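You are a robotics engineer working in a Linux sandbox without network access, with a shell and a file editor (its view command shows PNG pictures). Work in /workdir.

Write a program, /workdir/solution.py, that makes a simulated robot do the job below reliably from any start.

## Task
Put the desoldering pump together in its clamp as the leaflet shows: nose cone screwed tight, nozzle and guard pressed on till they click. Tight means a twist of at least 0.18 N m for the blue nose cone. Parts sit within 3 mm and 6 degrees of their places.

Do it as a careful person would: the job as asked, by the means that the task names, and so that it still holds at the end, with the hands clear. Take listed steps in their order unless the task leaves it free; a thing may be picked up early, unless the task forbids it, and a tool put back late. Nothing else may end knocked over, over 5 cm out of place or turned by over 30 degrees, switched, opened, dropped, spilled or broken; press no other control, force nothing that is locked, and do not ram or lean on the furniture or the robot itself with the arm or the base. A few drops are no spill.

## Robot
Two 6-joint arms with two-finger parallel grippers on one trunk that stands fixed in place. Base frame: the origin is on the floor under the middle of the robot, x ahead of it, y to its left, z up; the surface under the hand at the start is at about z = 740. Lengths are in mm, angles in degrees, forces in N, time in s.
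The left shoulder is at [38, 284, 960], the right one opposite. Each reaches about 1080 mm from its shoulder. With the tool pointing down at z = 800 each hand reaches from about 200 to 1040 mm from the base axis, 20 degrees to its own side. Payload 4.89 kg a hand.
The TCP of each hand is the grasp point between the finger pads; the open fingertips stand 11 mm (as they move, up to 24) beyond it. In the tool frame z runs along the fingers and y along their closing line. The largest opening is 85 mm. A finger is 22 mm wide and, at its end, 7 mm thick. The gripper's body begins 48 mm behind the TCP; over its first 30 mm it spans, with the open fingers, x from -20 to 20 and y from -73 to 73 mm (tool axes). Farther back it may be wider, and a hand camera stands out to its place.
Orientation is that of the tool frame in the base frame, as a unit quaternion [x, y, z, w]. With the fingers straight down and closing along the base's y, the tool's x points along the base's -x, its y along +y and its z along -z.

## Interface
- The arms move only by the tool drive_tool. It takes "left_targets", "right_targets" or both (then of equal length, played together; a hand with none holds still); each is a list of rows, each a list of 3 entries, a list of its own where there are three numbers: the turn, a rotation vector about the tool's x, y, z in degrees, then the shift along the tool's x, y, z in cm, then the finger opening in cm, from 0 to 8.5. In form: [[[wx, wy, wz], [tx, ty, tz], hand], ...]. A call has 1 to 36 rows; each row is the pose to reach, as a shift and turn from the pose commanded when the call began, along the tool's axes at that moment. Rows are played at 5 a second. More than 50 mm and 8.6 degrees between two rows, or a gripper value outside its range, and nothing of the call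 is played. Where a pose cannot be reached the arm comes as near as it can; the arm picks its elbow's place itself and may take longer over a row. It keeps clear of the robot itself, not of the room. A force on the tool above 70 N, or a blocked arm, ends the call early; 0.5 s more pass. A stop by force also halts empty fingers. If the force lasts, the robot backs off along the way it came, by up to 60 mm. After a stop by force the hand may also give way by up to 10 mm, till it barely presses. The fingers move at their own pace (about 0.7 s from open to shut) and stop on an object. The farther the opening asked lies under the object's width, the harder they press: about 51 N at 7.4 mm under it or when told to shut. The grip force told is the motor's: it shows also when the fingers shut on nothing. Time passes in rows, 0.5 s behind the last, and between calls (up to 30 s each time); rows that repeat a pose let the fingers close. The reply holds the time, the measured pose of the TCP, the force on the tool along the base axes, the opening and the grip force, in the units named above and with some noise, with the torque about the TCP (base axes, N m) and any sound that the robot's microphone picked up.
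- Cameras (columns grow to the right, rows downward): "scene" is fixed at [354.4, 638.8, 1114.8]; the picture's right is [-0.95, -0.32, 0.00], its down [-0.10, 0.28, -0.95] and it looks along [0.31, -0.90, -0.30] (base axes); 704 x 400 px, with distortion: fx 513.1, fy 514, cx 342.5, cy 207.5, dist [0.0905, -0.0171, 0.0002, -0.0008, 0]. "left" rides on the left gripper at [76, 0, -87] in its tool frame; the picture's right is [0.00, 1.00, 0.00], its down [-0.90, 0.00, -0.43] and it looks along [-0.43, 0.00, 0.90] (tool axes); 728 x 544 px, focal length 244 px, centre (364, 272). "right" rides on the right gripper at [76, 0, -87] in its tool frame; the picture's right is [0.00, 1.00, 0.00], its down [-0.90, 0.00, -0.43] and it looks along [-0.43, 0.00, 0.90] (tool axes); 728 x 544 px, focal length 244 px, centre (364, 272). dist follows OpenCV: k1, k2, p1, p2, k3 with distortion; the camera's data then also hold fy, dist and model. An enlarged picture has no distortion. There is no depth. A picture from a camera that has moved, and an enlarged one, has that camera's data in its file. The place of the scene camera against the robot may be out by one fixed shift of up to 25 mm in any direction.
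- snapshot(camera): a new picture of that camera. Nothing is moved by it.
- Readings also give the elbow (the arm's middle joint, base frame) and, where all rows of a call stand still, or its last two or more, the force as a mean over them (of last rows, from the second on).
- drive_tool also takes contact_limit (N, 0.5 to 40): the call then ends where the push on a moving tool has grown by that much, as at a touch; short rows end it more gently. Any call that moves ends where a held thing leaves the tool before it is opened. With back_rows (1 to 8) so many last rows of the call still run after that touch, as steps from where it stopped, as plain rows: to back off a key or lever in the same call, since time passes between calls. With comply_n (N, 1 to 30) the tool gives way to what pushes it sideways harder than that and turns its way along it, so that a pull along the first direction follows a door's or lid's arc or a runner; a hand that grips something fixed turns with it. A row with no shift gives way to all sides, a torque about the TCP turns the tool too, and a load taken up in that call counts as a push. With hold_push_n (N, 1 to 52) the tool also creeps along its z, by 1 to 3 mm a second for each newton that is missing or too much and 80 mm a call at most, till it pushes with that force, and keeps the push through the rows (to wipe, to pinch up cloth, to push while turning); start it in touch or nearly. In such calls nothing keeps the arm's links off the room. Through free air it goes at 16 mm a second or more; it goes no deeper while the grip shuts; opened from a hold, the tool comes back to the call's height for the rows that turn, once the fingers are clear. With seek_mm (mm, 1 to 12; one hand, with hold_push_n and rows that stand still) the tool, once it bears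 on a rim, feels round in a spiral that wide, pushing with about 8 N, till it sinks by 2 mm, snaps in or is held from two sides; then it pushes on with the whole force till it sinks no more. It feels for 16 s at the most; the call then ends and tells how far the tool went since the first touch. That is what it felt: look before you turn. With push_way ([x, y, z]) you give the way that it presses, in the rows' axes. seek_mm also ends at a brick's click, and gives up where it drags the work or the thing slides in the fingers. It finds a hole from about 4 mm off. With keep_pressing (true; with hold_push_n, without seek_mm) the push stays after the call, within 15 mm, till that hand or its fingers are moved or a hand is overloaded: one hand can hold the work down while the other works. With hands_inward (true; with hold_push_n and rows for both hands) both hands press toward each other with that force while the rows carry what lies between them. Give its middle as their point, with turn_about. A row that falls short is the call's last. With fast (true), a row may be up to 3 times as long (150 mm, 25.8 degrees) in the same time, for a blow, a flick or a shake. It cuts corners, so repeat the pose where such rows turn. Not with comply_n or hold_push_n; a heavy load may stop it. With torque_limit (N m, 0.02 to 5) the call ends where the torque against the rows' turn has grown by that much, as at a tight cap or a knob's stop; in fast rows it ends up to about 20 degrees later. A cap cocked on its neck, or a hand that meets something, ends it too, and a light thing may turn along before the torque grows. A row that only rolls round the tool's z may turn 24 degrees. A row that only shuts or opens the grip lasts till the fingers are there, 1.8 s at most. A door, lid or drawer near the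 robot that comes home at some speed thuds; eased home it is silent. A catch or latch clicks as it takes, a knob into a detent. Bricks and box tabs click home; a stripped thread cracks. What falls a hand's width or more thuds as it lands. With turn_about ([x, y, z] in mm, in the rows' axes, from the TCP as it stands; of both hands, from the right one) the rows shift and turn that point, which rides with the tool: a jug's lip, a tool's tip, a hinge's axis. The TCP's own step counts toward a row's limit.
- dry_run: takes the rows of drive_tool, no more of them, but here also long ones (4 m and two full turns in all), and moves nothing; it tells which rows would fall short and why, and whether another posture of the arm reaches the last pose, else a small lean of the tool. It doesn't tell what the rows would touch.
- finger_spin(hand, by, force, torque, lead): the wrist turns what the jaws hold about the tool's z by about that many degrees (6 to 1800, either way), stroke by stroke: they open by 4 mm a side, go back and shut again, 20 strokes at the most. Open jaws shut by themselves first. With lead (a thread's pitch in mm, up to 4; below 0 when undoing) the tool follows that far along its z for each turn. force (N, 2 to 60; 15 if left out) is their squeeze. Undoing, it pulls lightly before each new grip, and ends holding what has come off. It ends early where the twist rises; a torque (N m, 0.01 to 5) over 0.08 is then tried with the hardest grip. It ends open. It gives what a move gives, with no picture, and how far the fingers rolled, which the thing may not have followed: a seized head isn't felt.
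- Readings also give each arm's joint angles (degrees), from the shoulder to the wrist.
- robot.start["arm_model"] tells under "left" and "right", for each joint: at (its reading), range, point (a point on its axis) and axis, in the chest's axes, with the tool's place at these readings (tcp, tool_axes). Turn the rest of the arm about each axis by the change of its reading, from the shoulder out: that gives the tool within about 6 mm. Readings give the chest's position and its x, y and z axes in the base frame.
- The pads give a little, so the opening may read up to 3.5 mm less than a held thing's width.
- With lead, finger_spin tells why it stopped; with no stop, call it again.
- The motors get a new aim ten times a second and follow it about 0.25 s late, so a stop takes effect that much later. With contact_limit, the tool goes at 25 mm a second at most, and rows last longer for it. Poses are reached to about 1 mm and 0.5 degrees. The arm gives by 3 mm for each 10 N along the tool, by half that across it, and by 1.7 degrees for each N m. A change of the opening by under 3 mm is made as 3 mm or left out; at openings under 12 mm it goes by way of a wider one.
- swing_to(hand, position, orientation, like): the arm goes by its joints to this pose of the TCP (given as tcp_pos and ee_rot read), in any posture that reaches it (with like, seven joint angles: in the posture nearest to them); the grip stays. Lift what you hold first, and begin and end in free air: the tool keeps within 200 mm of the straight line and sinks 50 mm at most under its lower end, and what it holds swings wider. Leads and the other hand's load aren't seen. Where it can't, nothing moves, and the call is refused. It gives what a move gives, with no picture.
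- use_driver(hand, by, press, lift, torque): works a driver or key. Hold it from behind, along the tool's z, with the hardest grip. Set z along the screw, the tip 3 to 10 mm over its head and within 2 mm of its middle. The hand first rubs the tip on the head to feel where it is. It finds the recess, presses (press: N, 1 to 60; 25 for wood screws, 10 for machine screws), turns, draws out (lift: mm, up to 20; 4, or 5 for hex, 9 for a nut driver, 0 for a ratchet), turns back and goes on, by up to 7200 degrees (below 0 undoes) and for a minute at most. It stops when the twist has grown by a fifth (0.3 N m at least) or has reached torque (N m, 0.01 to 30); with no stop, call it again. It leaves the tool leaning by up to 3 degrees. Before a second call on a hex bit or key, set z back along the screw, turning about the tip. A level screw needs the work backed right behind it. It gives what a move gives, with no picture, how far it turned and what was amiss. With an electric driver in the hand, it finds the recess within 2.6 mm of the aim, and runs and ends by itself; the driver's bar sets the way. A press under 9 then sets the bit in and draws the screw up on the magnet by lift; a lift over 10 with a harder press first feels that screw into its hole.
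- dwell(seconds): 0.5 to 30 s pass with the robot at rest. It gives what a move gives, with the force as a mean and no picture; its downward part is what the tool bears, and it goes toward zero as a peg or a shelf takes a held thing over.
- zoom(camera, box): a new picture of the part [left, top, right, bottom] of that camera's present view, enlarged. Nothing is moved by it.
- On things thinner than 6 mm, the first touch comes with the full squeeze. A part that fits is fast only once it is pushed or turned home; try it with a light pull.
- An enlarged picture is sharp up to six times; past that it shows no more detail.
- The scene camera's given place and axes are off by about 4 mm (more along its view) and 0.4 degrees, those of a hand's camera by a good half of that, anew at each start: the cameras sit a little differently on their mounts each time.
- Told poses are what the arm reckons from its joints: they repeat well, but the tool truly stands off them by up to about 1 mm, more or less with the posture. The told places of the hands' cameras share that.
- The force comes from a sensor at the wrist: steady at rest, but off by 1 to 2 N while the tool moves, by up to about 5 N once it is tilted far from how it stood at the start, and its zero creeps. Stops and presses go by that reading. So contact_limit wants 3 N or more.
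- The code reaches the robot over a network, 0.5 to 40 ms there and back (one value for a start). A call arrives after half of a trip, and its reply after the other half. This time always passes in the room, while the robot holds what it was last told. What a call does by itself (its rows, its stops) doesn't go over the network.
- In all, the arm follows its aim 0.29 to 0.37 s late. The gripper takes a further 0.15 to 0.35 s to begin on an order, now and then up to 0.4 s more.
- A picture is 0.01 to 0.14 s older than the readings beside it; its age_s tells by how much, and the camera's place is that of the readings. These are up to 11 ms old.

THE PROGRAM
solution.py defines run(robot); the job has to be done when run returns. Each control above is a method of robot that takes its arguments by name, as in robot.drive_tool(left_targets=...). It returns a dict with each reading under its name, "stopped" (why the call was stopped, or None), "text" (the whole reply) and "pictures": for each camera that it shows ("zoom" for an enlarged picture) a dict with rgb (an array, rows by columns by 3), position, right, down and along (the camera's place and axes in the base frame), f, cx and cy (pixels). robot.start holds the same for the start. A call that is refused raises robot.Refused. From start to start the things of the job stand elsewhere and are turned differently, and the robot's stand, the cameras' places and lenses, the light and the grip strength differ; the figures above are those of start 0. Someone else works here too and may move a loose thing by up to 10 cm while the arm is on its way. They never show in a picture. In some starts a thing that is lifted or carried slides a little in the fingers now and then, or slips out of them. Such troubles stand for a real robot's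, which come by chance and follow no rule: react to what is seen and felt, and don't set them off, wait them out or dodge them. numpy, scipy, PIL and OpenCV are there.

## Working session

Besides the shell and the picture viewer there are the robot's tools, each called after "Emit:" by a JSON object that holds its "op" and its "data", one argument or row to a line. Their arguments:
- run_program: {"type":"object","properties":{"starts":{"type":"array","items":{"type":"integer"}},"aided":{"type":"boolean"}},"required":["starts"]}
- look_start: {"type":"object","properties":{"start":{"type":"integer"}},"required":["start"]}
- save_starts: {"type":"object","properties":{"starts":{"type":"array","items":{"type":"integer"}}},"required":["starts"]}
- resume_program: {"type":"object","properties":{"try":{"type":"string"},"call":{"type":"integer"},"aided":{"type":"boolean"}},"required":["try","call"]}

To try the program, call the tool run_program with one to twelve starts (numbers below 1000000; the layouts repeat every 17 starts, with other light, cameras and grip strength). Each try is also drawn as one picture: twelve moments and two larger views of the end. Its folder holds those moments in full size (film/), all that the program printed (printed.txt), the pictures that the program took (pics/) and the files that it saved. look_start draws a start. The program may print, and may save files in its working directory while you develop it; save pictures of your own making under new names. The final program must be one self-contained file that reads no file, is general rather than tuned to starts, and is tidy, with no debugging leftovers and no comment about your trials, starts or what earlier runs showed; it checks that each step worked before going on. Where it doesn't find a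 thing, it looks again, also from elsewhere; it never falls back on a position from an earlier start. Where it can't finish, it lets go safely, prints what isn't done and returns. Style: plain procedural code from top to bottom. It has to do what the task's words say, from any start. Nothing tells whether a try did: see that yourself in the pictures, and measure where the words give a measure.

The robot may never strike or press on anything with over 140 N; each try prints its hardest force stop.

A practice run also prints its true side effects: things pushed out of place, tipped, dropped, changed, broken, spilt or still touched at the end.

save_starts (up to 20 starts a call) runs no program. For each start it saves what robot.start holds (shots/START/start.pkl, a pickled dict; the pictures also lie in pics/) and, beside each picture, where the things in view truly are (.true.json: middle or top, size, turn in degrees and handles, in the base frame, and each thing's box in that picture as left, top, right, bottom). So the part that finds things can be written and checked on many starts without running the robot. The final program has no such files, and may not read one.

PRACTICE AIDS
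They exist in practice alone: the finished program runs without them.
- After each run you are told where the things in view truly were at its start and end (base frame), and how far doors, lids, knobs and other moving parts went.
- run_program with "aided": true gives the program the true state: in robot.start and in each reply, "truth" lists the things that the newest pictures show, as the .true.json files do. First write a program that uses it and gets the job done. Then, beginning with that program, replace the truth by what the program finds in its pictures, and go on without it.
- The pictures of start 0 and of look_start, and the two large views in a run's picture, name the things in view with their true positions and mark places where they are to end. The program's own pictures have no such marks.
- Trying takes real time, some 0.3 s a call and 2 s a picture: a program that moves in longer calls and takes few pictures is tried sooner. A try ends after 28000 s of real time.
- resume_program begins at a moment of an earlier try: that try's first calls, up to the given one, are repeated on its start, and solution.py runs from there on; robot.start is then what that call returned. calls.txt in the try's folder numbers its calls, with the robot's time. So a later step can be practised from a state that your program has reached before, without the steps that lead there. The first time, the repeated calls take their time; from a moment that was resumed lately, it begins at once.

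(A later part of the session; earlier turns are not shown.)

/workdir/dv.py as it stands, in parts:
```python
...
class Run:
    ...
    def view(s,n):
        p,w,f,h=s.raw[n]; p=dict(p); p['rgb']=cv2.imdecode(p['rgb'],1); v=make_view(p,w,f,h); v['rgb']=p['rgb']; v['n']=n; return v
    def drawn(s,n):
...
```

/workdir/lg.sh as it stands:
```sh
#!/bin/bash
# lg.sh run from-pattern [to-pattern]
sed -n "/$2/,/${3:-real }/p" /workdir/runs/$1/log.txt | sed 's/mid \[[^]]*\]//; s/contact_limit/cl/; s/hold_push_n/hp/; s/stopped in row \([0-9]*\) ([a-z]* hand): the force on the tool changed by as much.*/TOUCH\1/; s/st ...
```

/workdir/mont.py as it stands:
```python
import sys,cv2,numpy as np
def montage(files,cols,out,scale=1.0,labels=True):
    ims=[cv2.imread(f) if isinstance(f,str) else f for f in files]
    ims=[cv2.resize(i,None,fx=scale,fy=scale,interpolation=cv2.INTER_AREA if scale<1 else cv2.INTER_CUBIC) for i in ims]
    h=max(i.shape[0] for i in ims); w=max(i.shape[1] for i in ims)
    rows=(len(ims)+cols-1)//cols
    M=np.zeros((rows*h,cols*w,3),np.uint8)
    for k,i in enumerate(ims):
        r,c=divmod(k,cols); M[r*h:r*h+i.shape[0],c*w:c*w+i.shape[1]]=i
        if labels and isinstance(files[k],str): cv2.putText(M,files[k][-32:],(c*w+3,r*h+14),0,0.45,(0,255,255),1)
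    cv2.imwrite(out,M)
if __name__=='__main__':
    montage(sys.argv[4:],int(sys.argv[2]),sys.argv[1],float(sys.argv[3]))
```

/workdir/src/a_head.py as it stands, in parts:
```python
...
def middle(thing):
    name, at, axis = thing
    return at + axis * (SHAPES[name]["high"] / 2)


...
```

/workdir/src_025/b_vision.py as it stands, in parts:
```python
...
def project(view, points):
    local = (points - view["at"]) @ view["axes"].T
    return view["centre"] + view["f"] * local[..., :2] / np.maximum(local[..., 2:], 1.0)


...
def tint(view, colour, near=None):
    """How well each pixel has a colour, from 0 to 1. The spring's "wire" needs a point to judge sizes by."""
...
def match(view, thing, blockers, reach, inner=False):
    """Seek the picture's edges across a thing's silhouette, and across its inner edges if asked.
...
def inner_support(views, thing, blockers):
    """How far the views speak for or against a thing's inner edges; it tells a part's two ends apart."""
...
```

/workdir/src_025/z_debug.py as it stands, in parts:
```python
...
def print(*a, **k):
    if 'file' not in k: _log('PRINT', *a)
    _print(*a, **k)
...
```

Emit:
{"op": "run_program", "data": {
  "starts": [102,103,104,105,106,107,111,112,113,116]
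}}

```text
start 102: the program ran to its end; ended at 1444 s after 713 calls; force stops 0; side effects: dp guard on the floor; picture: runs/027_start102/film.png
truly, at the start (base frame, mm): clamped pump barrel middle [634.0, -42.0, 813.0], turned 70.0 degrees; long steel spring middle [664.0, 172.0, 796.0], turned -101.0 degrees; orange piston middle [651.0, 103.0, 775.0], turned -101.0 degrees; black piston seal middle [603.0, 184.0, 762.0], turned -101.0 degrees; red fibre gasket middle [590.0, 115.0, 760.0], turned -101.0 degrees; blue nose cone middle [664.0, -181.0, 772.0], turned -33.0 degrees; white nozzle middle [644.0, -279.0, 756.0], turned -169.0 degrees; yellow nozzle guard middle [615.0, -232.0, 759.0], turned 86.0 degrees; blue work t-shirt middle [752.0, 356.0, 783.0], its own corners (two of the hem, then the upper outer ends) [[870.0, 288.0, 742.0], [759.0, 358.0, 741.0], [783.0, 487.0, 741.0], [761.0, 244.0, 741.0]], the middle of its top edge [635.0, 389.0, 743.0], 14% lying open; piston rest middle [628.0, 143.0, 755.0], turned -101.0 degrees; nozzle rest middle [624.0, -233.0, 751.0], turned -80.0 degrees; desoldering pump leaflet middle [861.0, -41.0, 873.0], turned -96.0 degrees
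truly, at the end (base frame, mm): clamped pump barrel middle [634.0, -42.0, 813.0], turned 70.0 degrees; long steel spring middle [634.0, -42.0, 826.0], turned 55.0 degrees; orange piston middle [634.0, -42.0, 878.0], turned -109.0 degrees; black piston seal middle [634.0, -42.0, 890.0], turned -75.0 degrees; red fibre gasket middle [634.0, -42.0, 877.0], turned -113.0 degrees; blue nose cone middle [634.0, -42.0, 901.0], turned -37.0 degrees; white nozzle middle [634.0, -42.0, 930.0], turned -129.0 degrees; nozzle rest middle [624.0, -233.0, 751.0], turned -80.0 degrees; piston rest middle [628.0, 143.0, 755.0], turned -101.0 degrees; blue work t-shirt middle [752.0, 356.0, 783.0], its own corners (two of the hem, then the upper outer ends) [[870.0, 288.0, 742.0], [759.0, 358.0, 741.0], [783.0, 487.0, 741.0], [761.0, 244.0, 741.0]], the middle of its top edge [635.0, 389.0, 743.0], 14% lying open
spring: injected drop
piston: injected drop
seal: injected drop
gasket: injected drop
nose cone: injected drop
nozzle: injected drop
guard: the guard is not to be found
guard: the guard is not to be found
guard: the guard is not to be found
guard: the guard is not to be found
guard: the guard is not to be found
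guard: the guard is not to be found
guard: the guard is not to be found
guard: the guard is not to be found
Not fitted: guard

start 103: the program ran to its end; ended at 1108 s after 507 calls; force stops 0; side effects: none; picture: runs/027_start103/film.png
truly, at the start (base frame, mm): clamped pump barrel middle [631.0, -16.0, 813.0], turned -98.0 degrees; long steel spring middle [697.0, 215.0, 796.0], turned -97.0 degrees; orange piston middle [689.0, 145.0, 775.0], turned -97.0 degrees; black piston seal middle [636.0, 223.0, 762.0], turned -97.0 degrees; red fibre gasket middle [627.0, 153.0, 760.0], turned -97.0 degrees; blue nose cone middle [705.0, -200.0, 772.0], turned 74.0 degrees; white nozzle middle [653.0, -153.0, 756.0], turned -22.0 degrees; yellow nozzle guard middle [631.0, -217.0, 763.0], turned -92.0 degrees; nozzle rest middle [664.0, -183.0, 751.0], turned -92.0 degrees; piston rest middle [663.0, 184.0, 755.0], turned -97.0 degrees; blue work t-shirt middle [778.0, 412.0, 783.0], its own corners (two of the hem, then the upper outer ends) [[899.0, 350.0, 742.0], [784.0, 415.0, 741.0], [803.0, 545.0, 741.0], [792.0, 301.0, 741.0]], the middle of its top edge [660.0, 440.0, 743.0], 14% lying open
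truly, at the end (base frame, mm): clamped pump barrel middle [631.0, -16.0, 813.0], turned -98.0 degrees; long steel spring middle [631.0, -15.0, 826.0], turned -149.0 degrees; orange piston middle [631.0, -16.0, 878.0], turned -153.0 degrees; black piston seal middle [631.0, -16.0, 889.0], turned 142.0 degrees; red fibre gasket middle [631.0, -16.0, 877.0], turned -162.0 degrees; blue nose cone middle [631.0, -16.0, 901.0], turned 97.0 degrees; white nozzle middle [631.0, -16.0, 930.0], turned 165.0 degrees; yellow nozzle guard middle [631.0, -16.0, 937.0], turned -167.0 degrees; piston rest middle [663.0, 184.0, 755.0], turned -97.0 degrees; nozzle rest middle [664.0, -183.0, 751.0], turned -92.0 degrees
spring: injected drop
piston: injected drop
seal: injected drop
gasket: injected drop
nose cone: injected drop
nozzle: injected drop
guard: injected drop
The pump is together.

start 104: the program ran to its end; ended at 687 s after 287 calls; force stops 0; side effects: none; picture: runs/027_start104/film.png
truly, at the start (base frame, mm): clamped pump barrel middle [712.0, 88.0, 813.0], turned -72.0 degrees; long steel spring middle [716.0, 288.0, 796.0], turned -82.0 degrees; orange piston middle [727.0, 219.0, 775.0], turned -82.0 degrees; black piston seal middle [655.0, 279.0, 762.0], turned -82.0 degrees; red fibre gasket middle [665.0, 209.0, 760.0], turned -82.0 degrees; blue nose cone middle [743.0, -136.0, 772.0], turned 141.0 degrees; white nozzle middle [761.0, -68.0, 756.0], turned -123.0 degrees; yellow nozzle guard middle [795.0, -58.0, 759.0], turned -150.0 degrees; blue work t-shirt middle [755.0, 493.0, 783.0], its own corners (two of the hem, then the upper outer ends) [[885.0, 453.0, 742.0], [761.0, 497.0, 741.0], [757.0, 628.0, 741.0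], [789.0, 386.0, 741.0]], the middle of its top edge [634.0, 500.0, 743.0], 14% lying open; nozzle rest middle [757.0, -112.0, 751.0], turned -83.0 degrees; piston rest middle [692.0, 249.0, 755.0], turned -82.0 degrees
truly, at the end (base frame, mm): clamped pump barrel middle [712.0, 88.0, 813.0], turned -72.0 degrees; long steel spring middle [712.0, 87.0, 827.0], turned 12.0 degrees; orange piston middle [712.0, 87.0, 878.0], turned 87.0 degrees; black piston seal middle [693.0, 206.0, 754.0], turned -93.0 degrees; red fibre gasket middle [692.0, 210.0, 761.0], turned -112.0 degrees; blue nose cone middle [743.0, -136.0, 772.0], turned 141.0 degrees; white nozzle middle [761.0, -68.0, 756.0], turned -123.0 degrees; yellow nozzle guard middle [795.0, -58.0, 759.0], turned -150.0 degrees; blue work t-shirt middle [755.0, 493.0, 783.0], its own corners (two of the hem, then the upper outer ends) [[885.0, 453.0, 742.0], [761.0, 497.0, 741.0], [757.0, 628.0, 741.0], [789.0, 386.0, 741.0]], the middle of its top edge [634.0, 500.0, 743.0], 14% lying open; piston rest middle [692.0, 249.0, 755.0], turned -82.0 degrees
spring: injected drop
piston: injected drop
seal: injected drop
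seal: there is no room to take hold of the seal
seal: there is no room to take hold of the seal
seal: there is no room to take hold of the seal
seal: there is no room to take hold of the seal
seal: there is no room to take hold of the seal
seal: there is no room to take hold of the seal
seal: there is no room to take hold of the seal
Not fitted: seal, gasket, nose cone, nozzle, guard

start 105: the program ran to its end; ended at 1118 s after 517 calls; force stops 0; side effects: none; picture: runs/027_start105/film.png
truly, at the start (base frame, mm): clamped pump barrel middle [662.0, -14.0, 813.0], turned 127.0 degrees; long steel spring middle [700.0, 226.0, 796.0], turned -85.0 degrees; orange piston middle [706.0, 156.0, 775.0], turned -85.0 degrees; black piston seal middle [638.0, 221.0, 762.0], turned -85.0 degrees; red fibre gasket middle [644.0, 151.0, 760.0], turned -85.0 degrees; blue nose cone middle [724.0, -206.0, 772.0], turned -88.0 degrees; white nozzle middle [663.0, -174.0, 769.0], turned -88.0 degrees; yellow nozzle guard middle [731.0, -162.0, 759.0], turned -84.0 degrees; nozzle rest middle [696.0, -207.0, 751.0], turned -88.0 degrees; piston rest middle [673.0, 188.0, 755.0], turned -85.0 degrees; blue work t-shirt middle [790.0, 405.0, 783.0], its own corners (two of the hem, then the upper outer ends) [[911.0, 342.0, 742.0], [797.0, 407.0, 741.0], [815.0, 537.0, 741.0], [805.0, 293.0, 741.0]], the middle of its top edge [672.0, 432.0, 743.0], 14% lying open
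truly, at the end (base frame, mm): clamped pump barrel middle [663.0, -14.0, 813.0], turned 127.0 degrees; long steel spring middle [662.0, -14.0, 826.0], turned -102.0 degrees; orange piston middle [662.0, -14.0, 878.0], turned -31.0 degrees; black piston seal middle [662.0, -14.0, 890.0], turned 148.0 degrees; red fibre gasket middle [663.0, -13.0, 877.0], turned -50.0 degrees; blue nose cone middle [663.0, -14.0, 901.0], turned 161.0 degrees; white nozzle middle [663.0, -14.0, 930.0], turned -97.0 degrees; yellow nozzle guard middle [662.0, -14.0, 937.0], turned 82.0 degrees; piston rest middle [673.0, 188.0, 755.0], turned -85.0 degrees; nozzle rest middle [696.0, -207.0, 751.0], turned -88.0 degrees
spring: injected drop
piston: injected drop
seal: injected drop
gasket: injected drop
nose cone: injected drop
nozzle: injected drop
guard: injected drop
The pump is together.

start 106: the program ran to its end; ended at 2041 s after 902 calls; force stops 0; side effects: none; picture: runs/027_start106/film.png
truly, at the start (base frame, mm): clamped pump barrel middle [633.0, -99.0, 813.0], turned -97.0 degrees; long steel spring middle [745.0, 129.0, 796.0], turned -94.0 degrees; orange piston middle [740.0, 59.0, 775.0], turned -94.0 degrees; black piston seal middle [683.0, 133.0, 762.0], turned -94.0 degrees; red fibre gasket middle [678.0, 64.0, 760.0], turned -94.0 degrees; blue nose cone middle [672.0, -312.0, 772.0], turned 81.0 degrees; white nozzle middle [638.0, -247.0, 769.0], turned -104.0 degrees; yellow nozzle guard middle [621.0, -315.0, 763.0], turned -104.0 degrees; piston rest middle [713.0, 96.0, 755.0], turned -94.0 degrees; blue work t-shirt middle [875.0, 288.0, 783.0], its own corners (two of the hem, then the upper outer ends) [[979.0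, 201.0, 742.0], [882.0, 289.0, 741.0], [929.0, 412.0, 741.0], [864.0, 177.0, 741.0]], the middle of its top edge [766.0, 342.0, 743.0], 14% lying open; nozzle rest middle [660.0, -288.0, 751.0], turned -104.0 degrees; desoldering pump leaflet middle [942.0, -114.0, 873.0], turned -100.0 degrees
truly, at the end (base frame, mm): clamped pump barrel middle [634.0, -99.0, 813.0], turned -97.0 degrees; long steel spring middle [634.0, -100.0, 826.0], turned -110.0 degrees; orange piston middle [634.0, -99.0, 878.0], turned -124.0 degrees; black piston seal middle [634.0, -100.0, 889.0], turned -125.0 degrees; red fibre gasket middle [634.0, -99.0, 877.0], turned -126.0 degrees; blue nose cone middle [634.0, -99.0, 901.0], turned 107.0 degrees; white nozzle middle [939.0, -477.0, 746.0], turned 55.0 degrees; yellow nozzle guard middle [621.0, -315.0, 763.0], turned -104.0 degrees; nozzle rest middle [660.0, -288.0, 751.0], turned -104.0 degrees
spring: injected drop
piston: injected drop
seal: injected drop
gasket: injected drop
nose cone: injected drop
nose cone: the right hand was stopped on its way: stopped in row 5 (right hand): the held thing left the tool; the commanded pose is now the measured one
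nozzle: injected drop
nozzle: there is no room to take hold of the nozzle
nozzle: the nozzle is not to be found
nozzle: the nozzle is not to be found
nozzle: the nozzle is not to be found
nozzle: the nozzle is not to be found
nozzle: the nozzle is not to be found
nozzle: the nozzle is not to be found
Not fitted: nozzle, guard

start 107: the program ran to its end; ended at 1061 s after 494 calls; force stops 0; side effects: none; picture: runs/027_start107/film.png
truly, at the start (base frame, mm): clamped pump barrel middle [648.0, 63.0, 813.0], turned 169.0 degrees; long steel spring middle [661.0, 287.0, 796.0], turned -82.0 degrees; orange piston middle [671.0, 218.0, 775.0], turned -82.0 degrees; black piston seal middle [600.0, 279.0, 762.0], turned -82.0 degrees; red fibre gasket middle [609.0, 209.0, 760.0], turned -82.0 degrees; blue nose cone middle [744.0, -83.0, 772.0], turned -163.0 degrees; white nozzle middle [751.0, -148.0, 756.0], turned 145.0 degrees; yellow nozzle guard middle [691.0, -144.0, 759.0], turned -9.0 degrees; nozzle rest middle [706.0, -127.0, 751.0], turned -78.0 degrees; blue work t-shirt middle [729.0, 498.0, 783.0], its own corners (two of the hem, then the upper outer ends) [[857.0, 451.0, 742.0], [736.0, 501.0, 741.0], [739.0, 632.0, 741.0], [757.0, 389.0, 741.0]], the middle of its top edge [609.0, 511.0, 743.0], 14% lying open; piston rest middle [636.0, 248.0, 755.0], turned -82.0 degrees; desoldering pump leaflet middle [909.0, 122.0, 873.0], turned -85.0 degrees
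truly, at the end (base frame, mm): clamped pump barrel middle [648.0, 63.0, 813.0], turned 169.0 degrees; long steel spring middle [648.0, 63.0, 826.0], turned -12.0 degrees; orange piston middle [648.0, 63.0, 878.0], turned -114.0 degrees; black piston seal middle [648.0, 63.0, 890.0], turned -97.0 degrees; red fibre gasket middle [648.0, 63.0, 877.0], turned 39.0 degrees; blue nose cone middle [648.0, 63.0, 901.0], turned -132.0 degrees; white nozzle middle [648.0, 63.0, 930.0], turned -51.0 degrees; yellow nozzle guard middle [648.0, 63.0, 937.0], turned -117.0 degrees; piston rest middle [636.0, 248.0, 755.0], turned -82.0 degrees; blue work t-shirt middle [729.0, 498.0, 783.0], its own corners (two of the hem, then the upper outer ends) [[857.0, 451.0, 742.0], [736.0, 501.0, 741.0], [739.0, 632.0, 741.0], [757.0, 389.0, 741.0]], the middle of its top edge [609.0, 511.0, 743.0], 14% lying open; nozzle rest middle [706.0, -127.0, 751.0], turned -78.0 degrees
spring: injected drop
piston: injected drop
seal: injected drop
gasket: injected drop
nose cone: injected drop
nozzle: injected drop
guard: injected drop
The pump is together.

start 111: the program ran to its end; ended at 1250 s after 562 calls; force stops 0; side effects: none; picture: runs/027_start111/film.png
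truly, at the start (base frame, mm): clamped pump barrel middle [626.0, 98.0, 813.0], turned -147.0 degrees; long steel spring middle [649.0, 333.0, 796.0], turned -84.0 degrees; orange piston middle [694.0, 187.0, 752.0], turned -160.0 degrees; black piston seal middle [587.0, 326.0, 762.0], turned -84.0 degrees; red fibre gasket middle [595.0, 256.0, 760.0], turned -84.0 degrees; blue nose cone middle [679.0, -108.0, 772.0], turned 110.0 degrees; white nozzle middle [667.0, -57.0, 756.0], turned 13.0 degrees; yellow nozzle guard middle [672.0, -19.0, 759.0], turned -164.0 degrees; nozzle rest middle [679.0, -62.0, 751.0], turned -83.0 degrees; piston rest middle [623.0, 295.0, 755.0], turned -84.0 degrees; blue work t-shirt middle [722.0, 535.0, 783.0], its own corners (two of the hem, then the upper outer ends) [[847.0, 482.0, 742.0], [728.0, 538.0, 741.0], [737.0, 669.0, 741.0], [744.0, 425.0, 741.0]], the middle of its top edge [602.0, 554.0, 743.0], 14% lying open; desoldering pump leaflet middle [891.0, 130.0, 873.0], turned -83.0 degrees
truly, at the end (base frame, mm): clamped pump barrel middle [626.0, 98.0, 813.0], turned -147.0 degrees; long steel spring middle [626.0, 98.0, 826.0], turned 152.0 degrees; orange piston middle [626.0, 98.0, 878.0], turned -146.0 degrees; black piston seal middle [626.0, 98.0, 890.0], turned -136.0 degrees; red fibre gasket middle [626.0, 98.0, 877.0], turned -88.0 degrees; blue nose cone middle [626.0, 98.0, 901.0], turned 174.0 degrees; white nozzle middle [626.0, 98.0, 930.0], turned -123.0 degrees; yellow nozzle guard middle [626.0, 98.0, 937.0], turned -81.0 degrees; piston rest middle [621.0, 295.0, 755.0], turned -83.0 degrees; blue work t-shirt middle [722.0, 535.0, 783.0], its own corners (two of the hem, then the upper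 outer ends) [[847.0, 482.0, 742.0], [728.0, 538.0, 741.0], [737.0, 669.0, 741.0], [744.0, 425.0, 741.0]], the middle of its top edge [602.0, 554.0, 743.0], 14% lying open; nozzle rest middle [679.0, -62.0, 751.0], turned -83.0 degrees
spring: injected drop
spring: the spring slipped out of the fingers
piston: injected drop
seal: injected drop
gasket: injected drop
nose cone: injected drop
nozzle: injected drop
guard: injected drop
The pump is together.

start 112: the program ran to its end; ended at 1109 s after 509 calls; force stops 0; side effects: none; picture: runs/027_start112/film.png
truly, at the start (base frame, mm): clamped pump barrel middle [730.0, -19.0, 813.0], turned 78.0 degrees; long steel spring middle [767.0, 182.0, 796.0], turned -93.0 degrees; orange piston middle [763.0, 112.0, 775.0], turned -93.0 degrees; black piston seal middle [705.0, 185.0, 762.0], turned -93.0 degrees; red fibre gasket middle [701.0, 115.0, 760.0], turned -93.0 degrees; blue nose cone middle [738.0, -235.0, 772.0], turned -114.0 degrees; white nozzle middle [716.0, -176.0, 756.0], turned 22.0 degrees; yellow nozzle guard middle [671.0, -201.0, 759.0], turned 36.0 degrees; piston rest middle [735.0, 148.0, 755.0], turned -93.0 degrees; nozzle rest middle [713.0, -224.0, 751.0], turned -114.0 degrees
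truly, at the end (base frame, mm): clamped pump barrel middle [730.0, -19.0, 813.0], turned 77.0 degrees; long steel spring middle [731.0, -19.0, 826.0], turned -122.0 degrees; orange piston middle [731.0, -19.0, 878.0], turned -121.0 degrees; black piston seal middle [731.0, -19.0, 889.0], turned -140.0 degrees; red fibre gasket middle [731.0, -19.0, 877.0], turned -88.0 degrees; blue nose cone middle [730.0, -19.0, 901.0], turned -81.0 degrees; white nozzle middle [730.0, -19.0, 930.0], turned -121.0 degrees; yellow nozzle guard middle [730.0, -19.0, 937.0], turned -143.0 degrees; nozzle rest middle [713.0, -224.0, 751.0], turned -114.0 degrees; piston rest middle [735.0, 148.0, 755.0], turned -93.0 degrees
spring: injected drop
piston: injected drop
seal: injected drop
gasket: injected drop
nose cone: injected drop
nozzle: the nozzle is not where it was
nozzle: injected drop
guard: injected drop
The pump is together.

start 113: the program ran to its end; ended at 455 s after 181 calls; force stops 0; side effects: none; picture: runs/027_start113/film.png
truly, at the start (base frame, mm): clamped pump barrel middle [817.0, -31.0, 813.0], turned -17.0 degrees; long steel spring middle [826.0, 207.0, 796.0], turned -85.0 degrees; orange piston middle [832.0, 137.0, 775.0], turned -85.0 degrees; black piston seal middle [764.0, 202.0, 762.0], turned -85.0 degrees; red fibre gasket middle [770.0, 132.0, 760.0], turned -85.0 degrees; blue nose cone middle [887.0, -142.0, 772.0], turned -93.0 degrees; white nozzle middle [850.0, -174.0, 756.0], turned 122.0 degrees; yellow nozzle guard middle [810.0, -234.0, 759.0], turned 1.0 degrees; piston rest middle [799.0, 170.0, 755.0], turned -85.0 degrees; blue work t-shirt middle [876.0, 401.0, 783.0], its own corners (two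 of the hem, then the upper outer ends) [[1004.0, 355.0, 742.0], [882.0, 404.0, 741.0], [884.0, 535.0, 741.0], [905.0, 292.0, 741.0]], the middle of its top edge [755.0, 413.0, 743.0], 14% lying open; nozzle rest middle [852.0, -200.0, 751.0], turned -80.0 degrees
truly, at the end (base frame, mm): clamped pump barrel middle [817.0, -31.0, 813.0], turned -17.0 degrees; long steel spring middle [964.0, 53.0, 750.0], turned 7.0 degrees; orange piston middle [832.0, 137.0, 775.0], turned -85.0 degrees; black piston seal middle [764.0, 202.0, 762.0], turned -85.0 degrees; red fibre gasket middle [770.0, 132.0, 760.0], turned -85.0 degrees; blue nose cone middle [887.0, -142.0, 772.0], turned -93.0 degrees; white nozzle middle [850.0, -174.0, 756.0], turned 122.0 degrees; yellow nozzle guard middle [810.0, -234.0, 759.0], turned 1.0 degrees
spring: injected drop
spring: there is no room to take hold of the spring
spring: there is no room to take hold of the spring
spring: there is no room to take hold of the spring
spring: there is no room to take hold of the spring
spring: there is no room to take hold of the spring
spring: there is no room to take hold of the spring
spring: there is no room to take hold of the spring
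Not fitted: spring, piston, seal, gasket, nose cone, nozzle, guard

start 116: the program ran to its end; ended at 1247 s after 553 calls; force stops 0; side effects: none; picture: runs/027_start116/film.png
truly, at the start (base frame, mm): clamped pump barrel middle [801.0, -18.0, 813.0], turned -155.0 degrees; long steel spring middle [809.0, 188.0, 796.0], turned -79.0 degrees; orange piston middle [857.0, 35.0, 752.0], turned 24.0 degrees; black piston seal middle [748.0, 176.0, 762.0], turned -79.0 degrees; red fibre gasket middle [762.0, 108.0, 760.0], turned -79.0 degrees; blue nose cone middle [877.0, -222.0, 772.0], turned -110.0 degrees; white nozzle middle [836.0, -130.0, 756.0], turned 15.0 degrees; yellow nozzle guard middle [826.0, -192.0, 759.0], turned -127.0 degrees; nozzle rest middle [860.0, -189.0, 751.0], turned -88.0 degrees; blue work t-shirt middle [857.0, 396.0, 783.0], its own corners (two of the hem, then the upper outer ends) [[988.0, 360.0, 742.0], [863.0, 399.0, 741.0], [855.0, 531.0, 741.0], [894.0, 290.0, 741.0]], the middle of its top edge [736.0, 399.0, 743.0], 14% lying open; piston rest middle [786.0, 148.0, 755.0], turned -79.0 degrees
truly, at the end (base frame, mm): clamped pump barrel middle [801.0, -18.0, 813.0], turned -155.0 degrees; long steel spring middle [800.0, -18.0, 826.0], turned 7.0 degrees; orange piston middle [801.0, -18.0, 878.0], turned 110.0 degrees; black piston seal middle [801.0, -18.0, 889.0], turned -46.0 degrees; red fibre gasket middle [801.0, -18.0, 877.0], turned -52.0 degrees; blue nose cone middle [801.0, -18.0, 901.0], turned -98.0 degrees; white nozzle middle [801.0, -18.0, 930.0], turned -134.0 degrees; yellow nozzle guard middle [801.0, -18.0, 937.0], turned -120.0 degrees
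spring: injected drop
spring: there is no room to take hold of the spring
spring: there is no room to take hold of the spring
spring: there is no room to take hold of the spring
piston: injected drop
seal: injected drop
gasket: injected drop
nose cone: injected drop
nozzle: injected drop
guard: injected drop
The pump is together.
```

```bash
cd /workdir; for x in "102 nose.cone 60" "104 seal 10" "106 nozzle 16" "113 spring 14" "116 spring 40"; do set -- $x; echo "== $x"; W=170 ./lg.sh 027_start$1 "DROPPED $2" | grep -v "drive\|watch" | head -$3; done
```

```text
== 102 nose.cone 60
 653.6 DROPPED nose cone from [ 655.7 -126.3 901.3]
 655.4 PRINT nose cone: injected drop
 663.7 survey rim [633.4 -42. 887. ] boards [(0, array([630.5, 143.5]), 259), (1, array([ 622. , -235.5]), -80)] known ['nozzle']
 663.7 inspect nose cone [38]
 676.5 fit [100, 101] <nose cone [ 645.9 -251.4 768.5] tilt 90.0 hd 80> sup 0.79 moved 
 676.5 pick_up nose cone
 676.5 plan_grasp grasp(right cost 3.2 fit True at [ 649.6 -230.4 777.6] lean 10 pitch 80 hold [-9.2 0. 21.2] open 51)
 685.7 fit [102] <nose cone [ 646.7 -251. 766.6] tilt 85.3 hd 81> sup 0.75 moved [ 0.8 0.4 -1.8]
 685.7 plan_grasp grasp(right cost 2.2 fit True at [ 650.1 -230.9 779.3] lean 5 pitch 80 hold [-9.2 0. 21.2] open 51)
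 696.3 set_on right nose cone
 705.3 fit [103, 104] <nose cone [632.9 -42.3 920.6] tilt 5.0 hd 35> sup 0.76 moved [-0.4 -0.7 0.2]
 705.3 fit [103, 104] <nose cone [632.9 -42.4 920.6] tilt 5.0 hd 35> sup 0.74 moved [-0.4 -0.7 0.2]
 707.8 fit [105, 106] <nose cone [633.8 -42.3 912.6] tilt 0.0 hd -58> sup 0.76 moved [-0.6 0.1 -0.1]
 707.8 fit [105, 106] <nose cone [633.9 -42.4 912.6] tilt 0.0 hd -55> sup 0.74 moved [-0.5 -0. -0.1]
 719.6 look_at_seat right nose cone
 730.7 fit [108, 109] <nose cone [633.7 -42.7 884.4] tilt 0.2 hd 14> sup 0.75 moved [-0.4 -0.3 5.4]
 730.7 screw <nose cone [633.7 -42.7 884.4] tilt 0.2 hd 14>
 886.7 = (right, 0.36)
 886.7 look_at_seat right nose cone
 889.9 fit [110, 111] <nose cone [634. -42.4 879.1] tilt 0.1 hd -55> sup 0.78 moved [-0.1 -0.2 0.1]
 889.9 STEP fit_part nozzle after call 401
 897.3 survey rim [634.2 -42.2 887. ] boards [(1, array([ 622. , -235.5]), -80), (0, array([630.5, 143.5]), 259)] known ['nozzle']
 897.3 pick_up nozzle
 897.3 plan_grasp grasp(right cost 3.8 fit True at [ 643.9 -285.4 776.7] lean 1 pitch 90 hold [-20.4 0. 20.3] open 26)
 904.6 fit [114] <nozzle [ 640.9 -265.4 756.1] tilt 89.4 hd -80> sup 0.86 moved [ 0.5 0.3 -0. ]
 904.6 plan_grasp grasp(right cost 3.0 fit True at [ 644.5 -285.1 776.7] lean 1 pitch 90 hold [-20.4 0. 20.3] open 26)
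 915.9 set_on right nozzle
 919.3 DROPPED nozzle from [ 658.9 -253.6 891. ]
 921.0 PRINT nozzle: injected drop
 930.6 survey rim [634.2 -42.2 887. ] boards [(0, array([630.5, 143.5]), 259), (1, array([ 622. , -235.5]), -80)] known []
 930.6 inspect nozzle [38]
 942.9 fit [117, 118] <nozzle [ 658.4 -250.6 757. ] tilt 89.4 hd -74> sup 0.74 moved 
 942.9 pick_up nozzle
 942.9 plan_grasp grasp(right cost 3.8 fit True at [ 664. -269.8 776.7] lean 1 pitch 90 hold [-20.4 0. 20.3] open 26)
 946.9 fit [119] <nozzle [ 658.9 -250.8 756.1] tilt 89.3 hd -74> sup 0.86 moved [ 0.5 -0.2 -0. ]
 946.9 plan_grasp grasp(right cost 3.0 fit True at [ 664.5 -270. 776.7] lean 1 pitch 90 hold [-20.4 0. 20.3] open 26)
 958.3 set_on right nozzle
 967.9 fit [120, 121] <nozzle [634.5 -41.6 941.7] tilt 1.2 hd -122> sup 0.56 moved [-0.2 0.9 -0.3]
 967.9 fit [120, 121] <nozzle [634.1 -42.3 941.6] tilt 0.5 hd -11> sup 0.55 moved [-0.6 0.2 -0.4]
 982.4 look_at_seat right nozzle
 994.5 fit [123, 124] <nozzle [634.1 -42.3 919.4] tilt 1.3 hd -124> sup 0.83 moved [-0.1 -0.1 4.4]
 994.5 press <nozzle [634.1 -42.3 919.4] tilt 1.3 hd -124>
1010.5 = right
1010.5 STEP fit_part guard after call 457
1016.0 survey rim [634.2 -42.2 887. ] boards [(1, array([ 622. , -235.5]), -80), (0, array([630.5, 143.5]), 259)] known []
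1016.0 inspect guard [20]
1027.4 fit [127, 128] <guard [ 806.8 -217.3 770.7] tilt 92.3 hd -173> sup 0.12 moved 
1027.4 inspect guard [20]
1038.3 fit [129, 130] <guard [ 822.6 -180.4 761.4] tilt 87.3 hd 169> sup 0.14 moved 
1067.1 PRINT guard: the guard is not to be found
1072.3 survey rim [634.2 -42.2 887. ] boards [(1, array([ 622. , -235.5]), -80), (0, array([630.5, 143.5]), 259)] known []
1072.3 inspect guard [20]
1083.9 fit [143, 144] <guard [ 807.1 -216.1 771. ] tilt 91.6 hd -171> sup 0.11 moved 
1083.9 inspect guard [20]
1095.0 fit [145, 146] <guard [ 820.4 -173.3 757.9] tilt 87.0 hd -151> sup 0.12 moved 
1124.0 PRINT guard: the guard is not to be found
1129.2 survey rim [634.2 -42.2 887. ] boards [(1, array([ 622. , -235.5]), -80), (0, array([630.5, 143.5]), 259)] known []
1157.0 PRINT guard: the guard is not to be found
1162.2 survey rim [634.2 -42.2 887. ] boards [(1, array([ 622. , -235.5]), -80), (0, array([630.5, 143.5]), 259)] known []
1162.2 inspect guard [20]
== 104 seal 10
 459.0 DROPPED seal from [690.6 202.6 885. ]
 460.7 PRINT seal: injected drop
 469.6 survey rim [711.8 88.4 887. ] boards [(0, array([691., 252.]), -81), (1, array([ 758., -111.]), -82)] known ['nose cone', 'nozzle', 'guard']
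 469.6 inspect seal [37]
 483.6 fit [76, 77] <seal [761.3 56.3 746.9] tilt 87.3 hd -81> sup 0.43 moved 
 483.6 inspect gasket [19]
 499.4 fit [78, 79] <gasket [692.5 209.9 758.7] tilt 28.3 hd 155> sup 0.88 moved 
 499.4 pick_up seal
 499.4 PRINT seal: there is no room to take hold of the seal
 513.9 survey rim [711.8 88.4 887. ] boards [(0, array([691., 252.]), -81), (1, array([ 758., -111.]), -82)] known ['nose cone', 'nozzle', 'guard', 'gasket']
== 106 nozzle 16
 862.6 DROPPED nozzle from [ 637.1 -246.1 855.7]
 864.2 PRINT nozzle: injected drop
 872.4 survey rim [633.4 -99. 887. ] boards [(0, array([711.5, 97. ]), 266), (1, array([ 660.5, -288. ]), 256)] known ['guard']
 872.4 inspect nozzle [38]
 883.7 fit [113, 114] <nozzle [605. -35.9 746.3] tilt 91.1 hd -110> sup 0.12 moved 
 883.7 inspect nozzle [38]
 895.5 fit [115, 116] <nozzle [621.9 -26.9 739.1] tilt 3.8 hd 54> sup 0.05 moved 
 895.5 inspect nozzle [38]
 908.0 fit [117, 118] <nozzle [684.4 -38.6 740. ] tilt 0.4 hd -6> sup 0.05 moved 
 915.1 inspect nozzle [38]
 925.7 fit [121, 122] <nozzle [ 665.3 -165.8 742. ] tilt 86.0 hd 66> sup 0.14 moved 
 933.8 inspect nozzle [38]
 945.8 fit [125, 126] <nozzle [688.3 -58.6 753. ] tilt 104.0 hd 153> sup 0.16 moved 
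 945.8 inspect nozzle [38]
 960.7 fit [127, 128] <nozzle [ 674.8 -120.8 753.6] tilt 91.0 hd 68> sup 0.19 moved 
 960.7 inspect nozzle [38]
== 113 spring 14
 181.9 DROPPED spring from [840.1 88.5 861.6]
 183.6 PRINT spring: injected drop
 192.5 survey rim [816.8 -30. 887. ] boards [(0, array([798., 168.]), -86), (1, array([ 849. , -201.5]), -80)] known ['piston', 'seal', 'gasket', 'nose cone', 'nozzle', '
 192.5 inspect spring [1]
 204.3 fit [39, 40] <spring [840.8 212.7 755.8] tilt 1.5 hd -147> sup 0.03 moved [15.6 7.5 5.8]
 204.3 inspect spring [19]
 214.8 fit [41, 42] <spring [959.7 98.6 754.2] tilt 91.9 hd -83> sup 0.45 moved 
 214.8 fit [41, 42] <spring [959.7 98.5 754.1] tilt 92.0 hd -83> sup 0.45 moved [ 0. -0. -0.1]
 214.8 pick_up spring
 214.8 PRINT spring: there is no room to take hold of the spring
 230.7 survey rim [816.8 -30. 887. ] boards [(0, array([798., 168.]), -86), (1, array([ 849. , -201.5]), -80)] known ['piston', 'seal', 'gasket', 'nose cone', 'nozzle', '
 230.7 inspect spring [1]
 242.6 fit [45, 46] <spring [840.4 215. 754.6] tilt 1.7 hd -116> sup 0.03 moved [15.2 9.8 4.6]
 242.6 inspect spring [19]
== 116 spring 40
 178.3 DROPPED spring from [822.8 70.1 868.3]
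 179.9 PRINT spring: injected drop
 188.5 survey rim [800.4 -17.3 887. ] boards [(0, array([789. , 149.5]), -79), (1, array([ 858., -185.]), -88)] known ['piston', 'seal', 'gasket', 'nose cone', 'nozzle', 
 188.5 inspect spring [1]
 200.3 fit [39, 40] <spring [811.8 189.5 750. ] tilt 0.0 hd 0> sup 0.00 moved [0. 0. 0.]
 200.3 inspect spring [19]
 209.6 fit [41, 42] <spring [829.3 50.9 763.7] tilt 88.9 hd -78> sup 0.79 moved 
 209.6 fit [41, 42] <spring [829.3 50.9 763.7] tilt 88.8 hd -78> sup 0.79 moved [-0. 0. -0.]
 209.6 pick_up spring
 209.6 PRINT spring: there is no room to take hold of the spring
 226.3 survey rim [800.4 -17.3 887. ] boards [(0, array([789. , 149.5]), -79), (1, array([ 858., -185.]), -88)] known ['piston', 'seal', 'gasket', 'nose cone', 'nozzle', 
 226.3 inspect spring [1]
 238.0 fit [45, 46] <spring [811.8 189.5 750. ] tilt 0.0 hd 0> sup 0.00 moved [0. 0. 0.]
 238.0 inspect spring [19]
 251.1 fit [47, 48] <spring [829.6 50.6 762.3] tilt 88.4 hd -78> sup 0.69 moved 
 251.1 fit [47, 48] <spring [829.6 50.6 762.2] tilt 88.3 hd -78> sup 0.69 moved [-0. 0. -0.1]
 251.1 pick_up spring
 251.1 plan_grasp grasp(left cost 8.8 fit True at [823.7 61.1 775.5] lean 35 pitch 60 hold [-14.1 0. 104.1] open 36)
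 256.4 fit [49] <spring [829.7 49.2 762.1] tilt 88.3 hd -78> sup 0.70 moved [ 0.1 -1.4 -0. ]
 256.4 PRINT spring: there is no room to take hold of the spring
 270.6 survey rim [800.4 -17.3 887. ] boards [(0, array([789. , 149.5]), -79), (1, array([ 858., -185.]), -88)] known ['piston', 'seal', 'gasket', 'nose cone', 'nozzle', 
 270.6 inspect spring [1]
 282.3 fit [52, 53] <spring [811.8 189.5 750. ] tilt 0.0 hd 0> sup 0.00 moved [0. 0. 0.]
 282.3 inspect spring [19]
 291.4 fit [54, 55] <spring [829.5 50.6 763.5] tilt 88.9 hd -78> sup 0.77 moved 
 291.4 fit [54, 55] <spring [829.5 50.6 763.5] tilt 88.9 hd -78> sup 0.77 moved [-0. 0. 0.]
 291.4 pick_up spring
 291.4 PRINT spring: there is no room to take hold of the spring
 307.8 survey rim [800.4 -17.3 887. ] boards [(0, array([789. , 149.5]), -79), (1, array([ 858., -185.]), -88)] known ['piston', 'seal', 'gasket', 'nose cone', 'nozzle', 
 307.8 inspect spring [1]
 319.4 fit [58, 59] <spring [811.8 189.5 750. ] tilt 0.0 hd 0> sup 0.00 moved [0. 0. 0.]
 319.4 inspect spring [19]
 328.6 fit [60, 61] <spring [829.5 50.9 764.1] tilt 88.9 hd -78> sup 0.78 moved 
 328.6 fit [60, 61] <spring [829.5 50.9 764.1] tilt 88.9 hd -78> sup 0.78 moved [-0. 0. -0.]
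 328.6 pick_up spring
 328.6 plan_grasp grasp(left cost 9.4 fit True at [823.7 62. 776.3] lean 48 pitch 45 hold [-12.9 0. 104.7] open 36)
 338.8 fit [62] <spring [829. 51. 764.1] tilt 88.9 hd -78> sup 0.74 moved [-0.4 0.1 -0. ]
 338.8 plan_grasp grasp(left cost 8.6 fit True at [823.3 62.1 776.3] lean 48 pitch 45 hold [-12.9 0. 104.7] open 36)
 349.3 set_on left spring
 359.0 fit [63, 64] <spring [805.1 -19.9 905.1] tilt 4.0 hd 149> sup 0.49 moved [ 4.5 -2.7 -0.3]
```

```bash
cd /workdir && cat > t31.py <<'E'
import glob,re
for f in sorted(glob.glob('runs/02[4-7]*/log.txt')):
    L=open(f).read().split('\n')
    for i,l in enumerate(L[:-1]):
        if ' inspect ' in l:
            m=re.search(r'sup ([0-9.]+)',L[i+1]) or re.search(r'sup ([0-9.]+)',L[i+2])
            if m and 0.22<float(m.group(1))<0.48 and 'spring' not in l: print(f[5:17], re.sub(' +',' ',re.sub(r'mid \[[^]]*\]','',L[i+1]))[:110])
E
python3 t31.py; awk 'length>120 {print FILENAME": "FNR": "length}' src/[a-f]_*.py
```

```text
024_start70/  419.0 fit [73, 74] <seal [673.8 241. 761. ] tilt 90.0 hd 71> sup 0.46 moved 
024_start70/  947.2 fit [120, 121] <nozzle [667.3 -38.9 762.3] tilt 96.7 hd 71> sup 0.44 moved 
024_start70/  983.7 fit [125, 126] <nozzle [667. -38.3 762.6] tilt 99.2 hd 69> sup 0.45 moved 
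024_start70/ 1020.5 fit [130, 131] <nozzle [666.2 -38.7 764.5] tilt 99.9 hd 69> sup 0.42 moved 
024_start70/ 1057.3 fit [135, 136] <nozzle [666.8 -38.6 763.7] tilt 99.2 hd 70> sup 0.40 moved 
024_start70/ 1124.4 fit [145, 146] <nozzle [667. -38.9 762. ] tilt 96.9 hd 71> sup 0.44 moved 
024_start70/ 1160.9 fit [150, 151] <nozzle [668.6 -36.6 759.9] tilt 99.0 hd 70> sup 0.42 moved 
024_start74/  707.2 fit [107, 108] <nose cone [856.3 56.4 760.1] tilt 99.7 hd -113> sup 0.36 moved 
024_start74/  724.0 fit [111, 112] <nose cone [855.7 54.8 759.8] tilt 91.8 hd -115> sup 0.25 moved 
024_start74/  735.1 fit [113, 114] <nose cone [854.6 55. 761.9] tilt 80.4 hd -117> sup 0.27 moved 
024_start74/  776.8 fit [125, 126] <nose cone [856.5 56.4 760.2] tilt 99.7 hd -113> sup 0.37 moved 
024_start74/  793.3 fit [129, 130] <nose cone [863.5 42.7 758.4] tilt 95.0 hd 169> sup 0.24 moved 
024_start74/  834.7 fit [141, 142] <nose cone [856.4 56.5 760. ] tilt 99.7 hd -112> sup 0.38 moved 
024_start74/  851.1 fit [145, 146] <nose cone [856.2 55.7 760.5] tilt 102.9 hd -113> sup 0.37 moved 
024_start74/  862.0 fit [147, 148] <nose cone [854.5 55. 762.3] tilt 81.0 hd -117> sup 0.27 moved 
024_start74/  903.6 fit [159, 160] <nose cone [853.5 55.6 764.1] tilt 106.3 hd -99> sup 0.33 moved 
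024_start74/  920.0 fit [163, 164] <nose cone [856.3 55.7 760.9] tilt 103.2 hd -113> sup 0.35 moved 
024_start74/  972.2 fit [177, 178] <nose cone [856.2 56.4 760.4] tilt 99.5 hd -113> sup 0.35 moved 
024_start74/  988.5 fit [181, 182] <nose cone [863.2 44.3 756.6] tilt 87.6 hd 175> sup 0.27 moved 
024_start74/ 1040.8 fit [195, 196] <nose cone [854.8 57.3 762.9] tilt 99.5 hd -109> sup 0.38 moved 
024_start74/ 1057.2 fit [199, 200] <nose cone [855.9 54.5 760. ] tilt 97.0 hd -116> sup 0.23 moved 
024_start74/ 1098.7 fit [211, 212] <nose cone [856.2 55.8 759.2] tilt 99.9 hd -112> sup 0.39 moved 
024_start74/ 1115.2 fit [215, 216] <nose cone [863.1 44. 756.7] tilt 87.4 hd 175> sup 0.26 moved 
024_start74/ 1126.1 fit [217, 218] <nose cone [862.2 43.4 755.9] tilt 84.6 hd 175> sup 0.25 moved 
024_start76/  618.6 fit [95, 96] <seal [ 715.7 -279.7 751.9] tilt 90.7 hd 103> sup 0.32 moved 
024_start76/  625.7 fit [97, 98] <seal [ 685.3 -142.9 758. ] tilt 93.7 hd -1> sup 0.32 moved 
024_start76/  654.8 fit [103, 104] <seal [ 711.7 -280.1 750.7] tilt 2.5 hd 151> sup 0.30 moved 
024_start76/  692.0 fit [111, 112] <seal [717.3 -47.5 750.2] tilt 87.7 hd -7> sup 0.30 moved 
024_start76/  727.0 fit [119, 120] <seal [ 687.1 -149.4 755.5] tilt 84.9 hd 75> sup 0.27 moved 
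024_start76/  755.8 fit [125, 126] <seal [ 711.8 -284.8 750.3] tilt 0.8 hd -145> sup 0.41 moved 
024_start76/  803.4 fit [135, 136] <seal [718.2 -47.5 750.6] tilt 93.2 hd -6> sup 0.34 moved 
024_start76/  836.2 fit [141, 142] <seal [723.6 -47.2 748.7] tilt 99.0 hd 165> sup 0.34 moved 
024_start76/  874.0 fit [149, 150] <seal [ 704.7 -289.2 755.9] tilt 85.7 hd 29> sup 0.31 moved 
024_start76/  892.4 fit [153, 154] <seal [ 733.3 -290.4 751.2] tilt 80.7 hd 150> sup 0.37 moved 
024_start76/  969.0 fit [169, 170] <seal [ 713.7 -288.2 754.7] tilt 89.1 hd 117> sup 0.34 moved 
024_start76/  991.0 fit [175, 176] <seal [723.3 -47.1 748.4] tilt 98.9 hd 164> sup 0.35 moved 
024_start76/ 1031.9 fit [183, 184] <seal [ 703.7 -286.8 755.2] tilt 85.9 hd 16> sup 0.34 moved 
024_start76/ 1042.0 fit [185, 186] <seal [ 683.3 -147.7 759.5] tilt 88.9 hd 64> sup 0.31 moved 
024_start76/ 1050.2 fit [187, 188] <seal [ 715.3 -297.9 756.9] tilt 89.1 hd 82> sup 0.45 moved 
024_start76/ 1104.4 fit [199, 200] <seal [714.7 -48.2 747.5] tilt 93.1 hd 80> sup 0.39 moved 
024_start76/ 1135.2 fit [205, 206] <seal [ 702.3 -289.4 764.4] tilt 84.3 hd 29> sup 0.37 moved 
024_start76/ 1191.1 fit [217, 218] <seal [723.9 -47.5 748.5] tilt 100.3 hd 165> sup 0.38 moved 
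024_start76/ 1247.4 fit [229, 230] <seal [ 705.1 -289.5 755.4] tilt 87.0 hd 30> sup 0.33 moved 
024_start76/ 1265.1 fit [233, 234] <seal [ 721.9 -293.9 749.7] tilt 89.9 hd 92> sup 0.47 moved 
024_start76/ 1284.5 fit [237, 238] <seal [715.7 -45.5 747.2] tilt 80.7 hd -9> sup 0.34 moved 
024_start79/  383.7 fit [65, 66] <seal [800.3 151.8 749.2] tilt 0.4 hd 8> sup 0.47 moved 
024_start81/  599.7 fit [94, 95] <piston [904. 52. 755.5] tilt 90.6 hd 15> sup 0.36 moved 
024_start81/  658.0 fit [110, 111] <piston [904.8 56.1 748.5] tilt 84.3 hd 12> sup 0.40 moved 
024_start81/ 1017.4 fit [157, 158] <nose cone [990.7 -96.4 764.4] tilt 105.8 hd -161> sup 0.47 moved 
024_start81/ 1072.1 fit [162, 163] <nose cone [ 769.8 -107.5 739.9] tilt 8.8 hd -116> sup 0.41 moved 
024_start81/ 1119.1 fit [168, 169] <nose cone [ 763. -127.9 763.1] tilt 97.8 hd 52> sup 0.39 moved 
024_start81/ 1153.1 fit [178, 179] <nose cone [ 764.2 -128.5 762.8] tilt 97.8 hd 55> sup 0.42 moved 
024_start81/ 1184.2 fit [183, 184] <nose cone [ 773.1 -112.2 740.7] tilt 4.8 hd -33> sup 0.43 moved 
024_start81/ 1222.5 fit [188, 189] <nose cone [ 771.4 -103.8 741.2] tilt 7.7 hd -119> sup 0.41 moved 
024_start81/ 1262.0 fit [193, 194] <nose cone [ 773.2 -108.5 741.1] tilt 3.8 hd -45> sup 0.45 moved 
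024_start81/ 1300.3 fit [198, 199] <nose cone [ 763.6 -115.6 762.2] tilt 108.1 hd 51> sup 0.42 moved 
025_start86/  97.9 fit [24, 25] <seal [636. 223.4 757.6] tilt 0.3 hd -149> sup 0.47 moved 
026_start86/  97.1 fit [24, 25] <seal [636. 223.5 757.6] tilt 0.4 hd -140> sup 0.46 moved 
026_start91/  117.4 fit [32, 33] <seal [717.6 248. 757.3] tilt 0.3 hd 42> sup 0.45 moved 
026_start91/  488.0 fit [78, 79] <seal [742.1 165.5 757.6] tilt 34.6 hd -72> sup 0.46 moved 
026_start99/  89.5 fit [24, 25] <piston [847.6 56.3 750.7] tilt 89.9 hd -66> sup 0.47 moved 
026_start99/  379.9 fit [63, 64] <piston [691.3 53.6 740.1] tilt 1.4 hd -149> sup 0.36 moved 
026_start99/  444.2 fit [79, 80] <piston [690.9 53.9 739.3] tilt 1.4 hd -144> sup 0.37 moved 
026_start99/  508.0 fit [95, 96] <piston [691. 53.6 739.3] tilt 1.2 hd -145> sup 0.38 moved 
026_start99/  572.7 fit [111, 112] <piston [691. 53.4 739.6] tilt 1.2 hd -142> sup 0.36 moved 
026_start99/  636.6 fit [127, 128] <piston [690.8 53.6 739.7] tilt 1.3 hd -152> sup 0.36 moved 
026_start99/  704.4 fit [143, 144] <piston [691. 53.6 739.6] tilt 1.3 hd -144> sup 0.38 moved 
026_start99/  772.5 fit [159, 160] <piston [690.9 53.6 739.4] tilt 1.2 hd -143> sup 0.39 moved 
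027_start104  483.6 fit [76, 77] <seal [761.3 56.3 746.9] tilt 87.3 hd -81> sup 0.43 moved 
027_start104  527.7 fit [82, 83] <seal [760.9 56. 747. ] tilt 87.9 hd -79> sup 0.39 moved 
027_start104  557.1 fit [86, 87] <seal [760.8 55.9 747.2] tilt 86.6 hd -77> sup 0.36 moved 
027_start104  586.4 fit [90, 91] <seal [760.6 55.5 746.9] tilt 82.6 hd 24> sup 0.34 moved 
027_start104  615.4 fit [94, 95] <seal [761.1 56.4 747.5] tilt 86.7 hd -83> sup 0.36 moved 
027_start104  644.5 fit [98, 99] <seal [760.6 55.5 747.5] tilt 88.3 hd -75> sup 0.32 moved 
027_start104  674.6 fit [102, 103] <seal [760.9 56. 747.6] tilt 87.3 hd -79> sup 0.42 moved 
027_start106  972.8 fit [129, 130] <nozzle [786.5 334.6 747.5] tilt 88.3 hd -89> sup 0.31 moved 
027_start106 1408.8 fit [211, 212] <nozzle [782.7 327.7 749.5] tilt 91.2 hd -71> sup 0.27 moved 
027_start106 1458.1 fit [221, 222] <nozzle [ 677.6 -124.8 752.9] tilt 90.7 hd 88> sup 0.24 moved 
027_start106 1816.1 fit [287, 288] <nozzle [677.9 -84.8 765.2] tilt 110.3 hd -96> sup 0.25 moved 
027_start106 2000.9 fit [323, 324] <nozzle [309.9 105.7 762.7] tilt 116.2 hd 92> sup 0.25 moved 
027_start107  323.3 fit [56, 57] <piston [671. 188.3 749.8] tilt 1.8 hd -149> sup 0.46 moved 
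027_start111  384.4 fit [63, 64] <piston [706.4 163.1 755.5] tilt 106.5 hd -60> sup 0.38 moved 
027_start112  98.0 fit [24, 25] <seal [706.4 185.6 757.7] tilt 0.2 hd 180> sup 0.44 moved 
027_start112  388.1 fit [63, 64] <seal [729.6 99.2 749. ] tilt 0.3 hd -179> sup 0.44 moved 
src/a_head.py: 205: 125
src/b_vision.py: 70: 122
src/b_vision.py: 186: 126
src/d_move.py: 123: 122
src/d_move.py: 128: 121
src/d_move.py: 314: 125
src/e_grasp.py: 111: 124
src/e_grasp.py: 147: 123
src/f_steps.py: 141: 123
src/f_steps.py: 223: 127
src/f_steps.py: 323: 122
```

```bash
cd /workdir && cat > t32.py <<'E'
from dv import *
ims=[]
for d,ns,c in (('027_start112',(24,25),'black'),('026_start91',(32,33),'black'),('026_start99',(63,64),'orange'),('027_start104',(76,77),'black')):
    r=Run(d)
    f=[x for x in r.fits if x[0][0][0]==ns[0]][0]; th=f[5]
    print(d,'inner',inner_support([r.view(n) for n in ns],th,f[2]))
    for n in ns:
        v=r.view(n); p=project(v,middle(th)).astype(int); s=(slice(max(0,p[1]-110),p[1]+110),slice(max(0,p[0]-110),p[0]+110))
        _,off,wt,_,col,_=match(v,th,f[2],0.675); print(n,'edge',(abs(off)<0.45).mean().round(2),'col',col.mean().round(2),'off',np.percentile(off,[10,50,90]).round(2))
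        ims+=[cv2.resize(r.drawn(n)[s],(330,330)),cv2.resize(np.dstack([tint(v,c)*255]*3).astype(np.uint8)[s],(330,330))]
cv2.imwrite('v/m.png',np.vstack([np.hstack(ims[i:i+4]) for i in range(0,16,4)]))
E
python3 t32.py
```

```text
027_start112 inner 0.26328881581624347
24 edge 0.4 col 0.45 off [-0.98  0.03  0.93]
25 edge 0.97 col 0.54 off [-0.22 -0.09 -0.  ]
026_start91 inner 0.26334911982218423
32 edge 0.31 col 0.28 off [-1.03  0.09  0.88]
33 edge 0.98 col 0.51 off [-0.26 -0.14 -0.02]
026_start99 inner 0.2544789123535156
63 edge 0.62 col 0.79 off [-0.82 -0.3   0.02]
64 edge 0.35 col 0.15 off [-1.08  0.    0.9 ]
027_start104 inner -0.18749458935795998
76 edge 0.91 col 0.96 off [-0.38 -0.07  0.33]
77 edge 0.71 col 0.99 off [-0.75  0.01  0.45]
```

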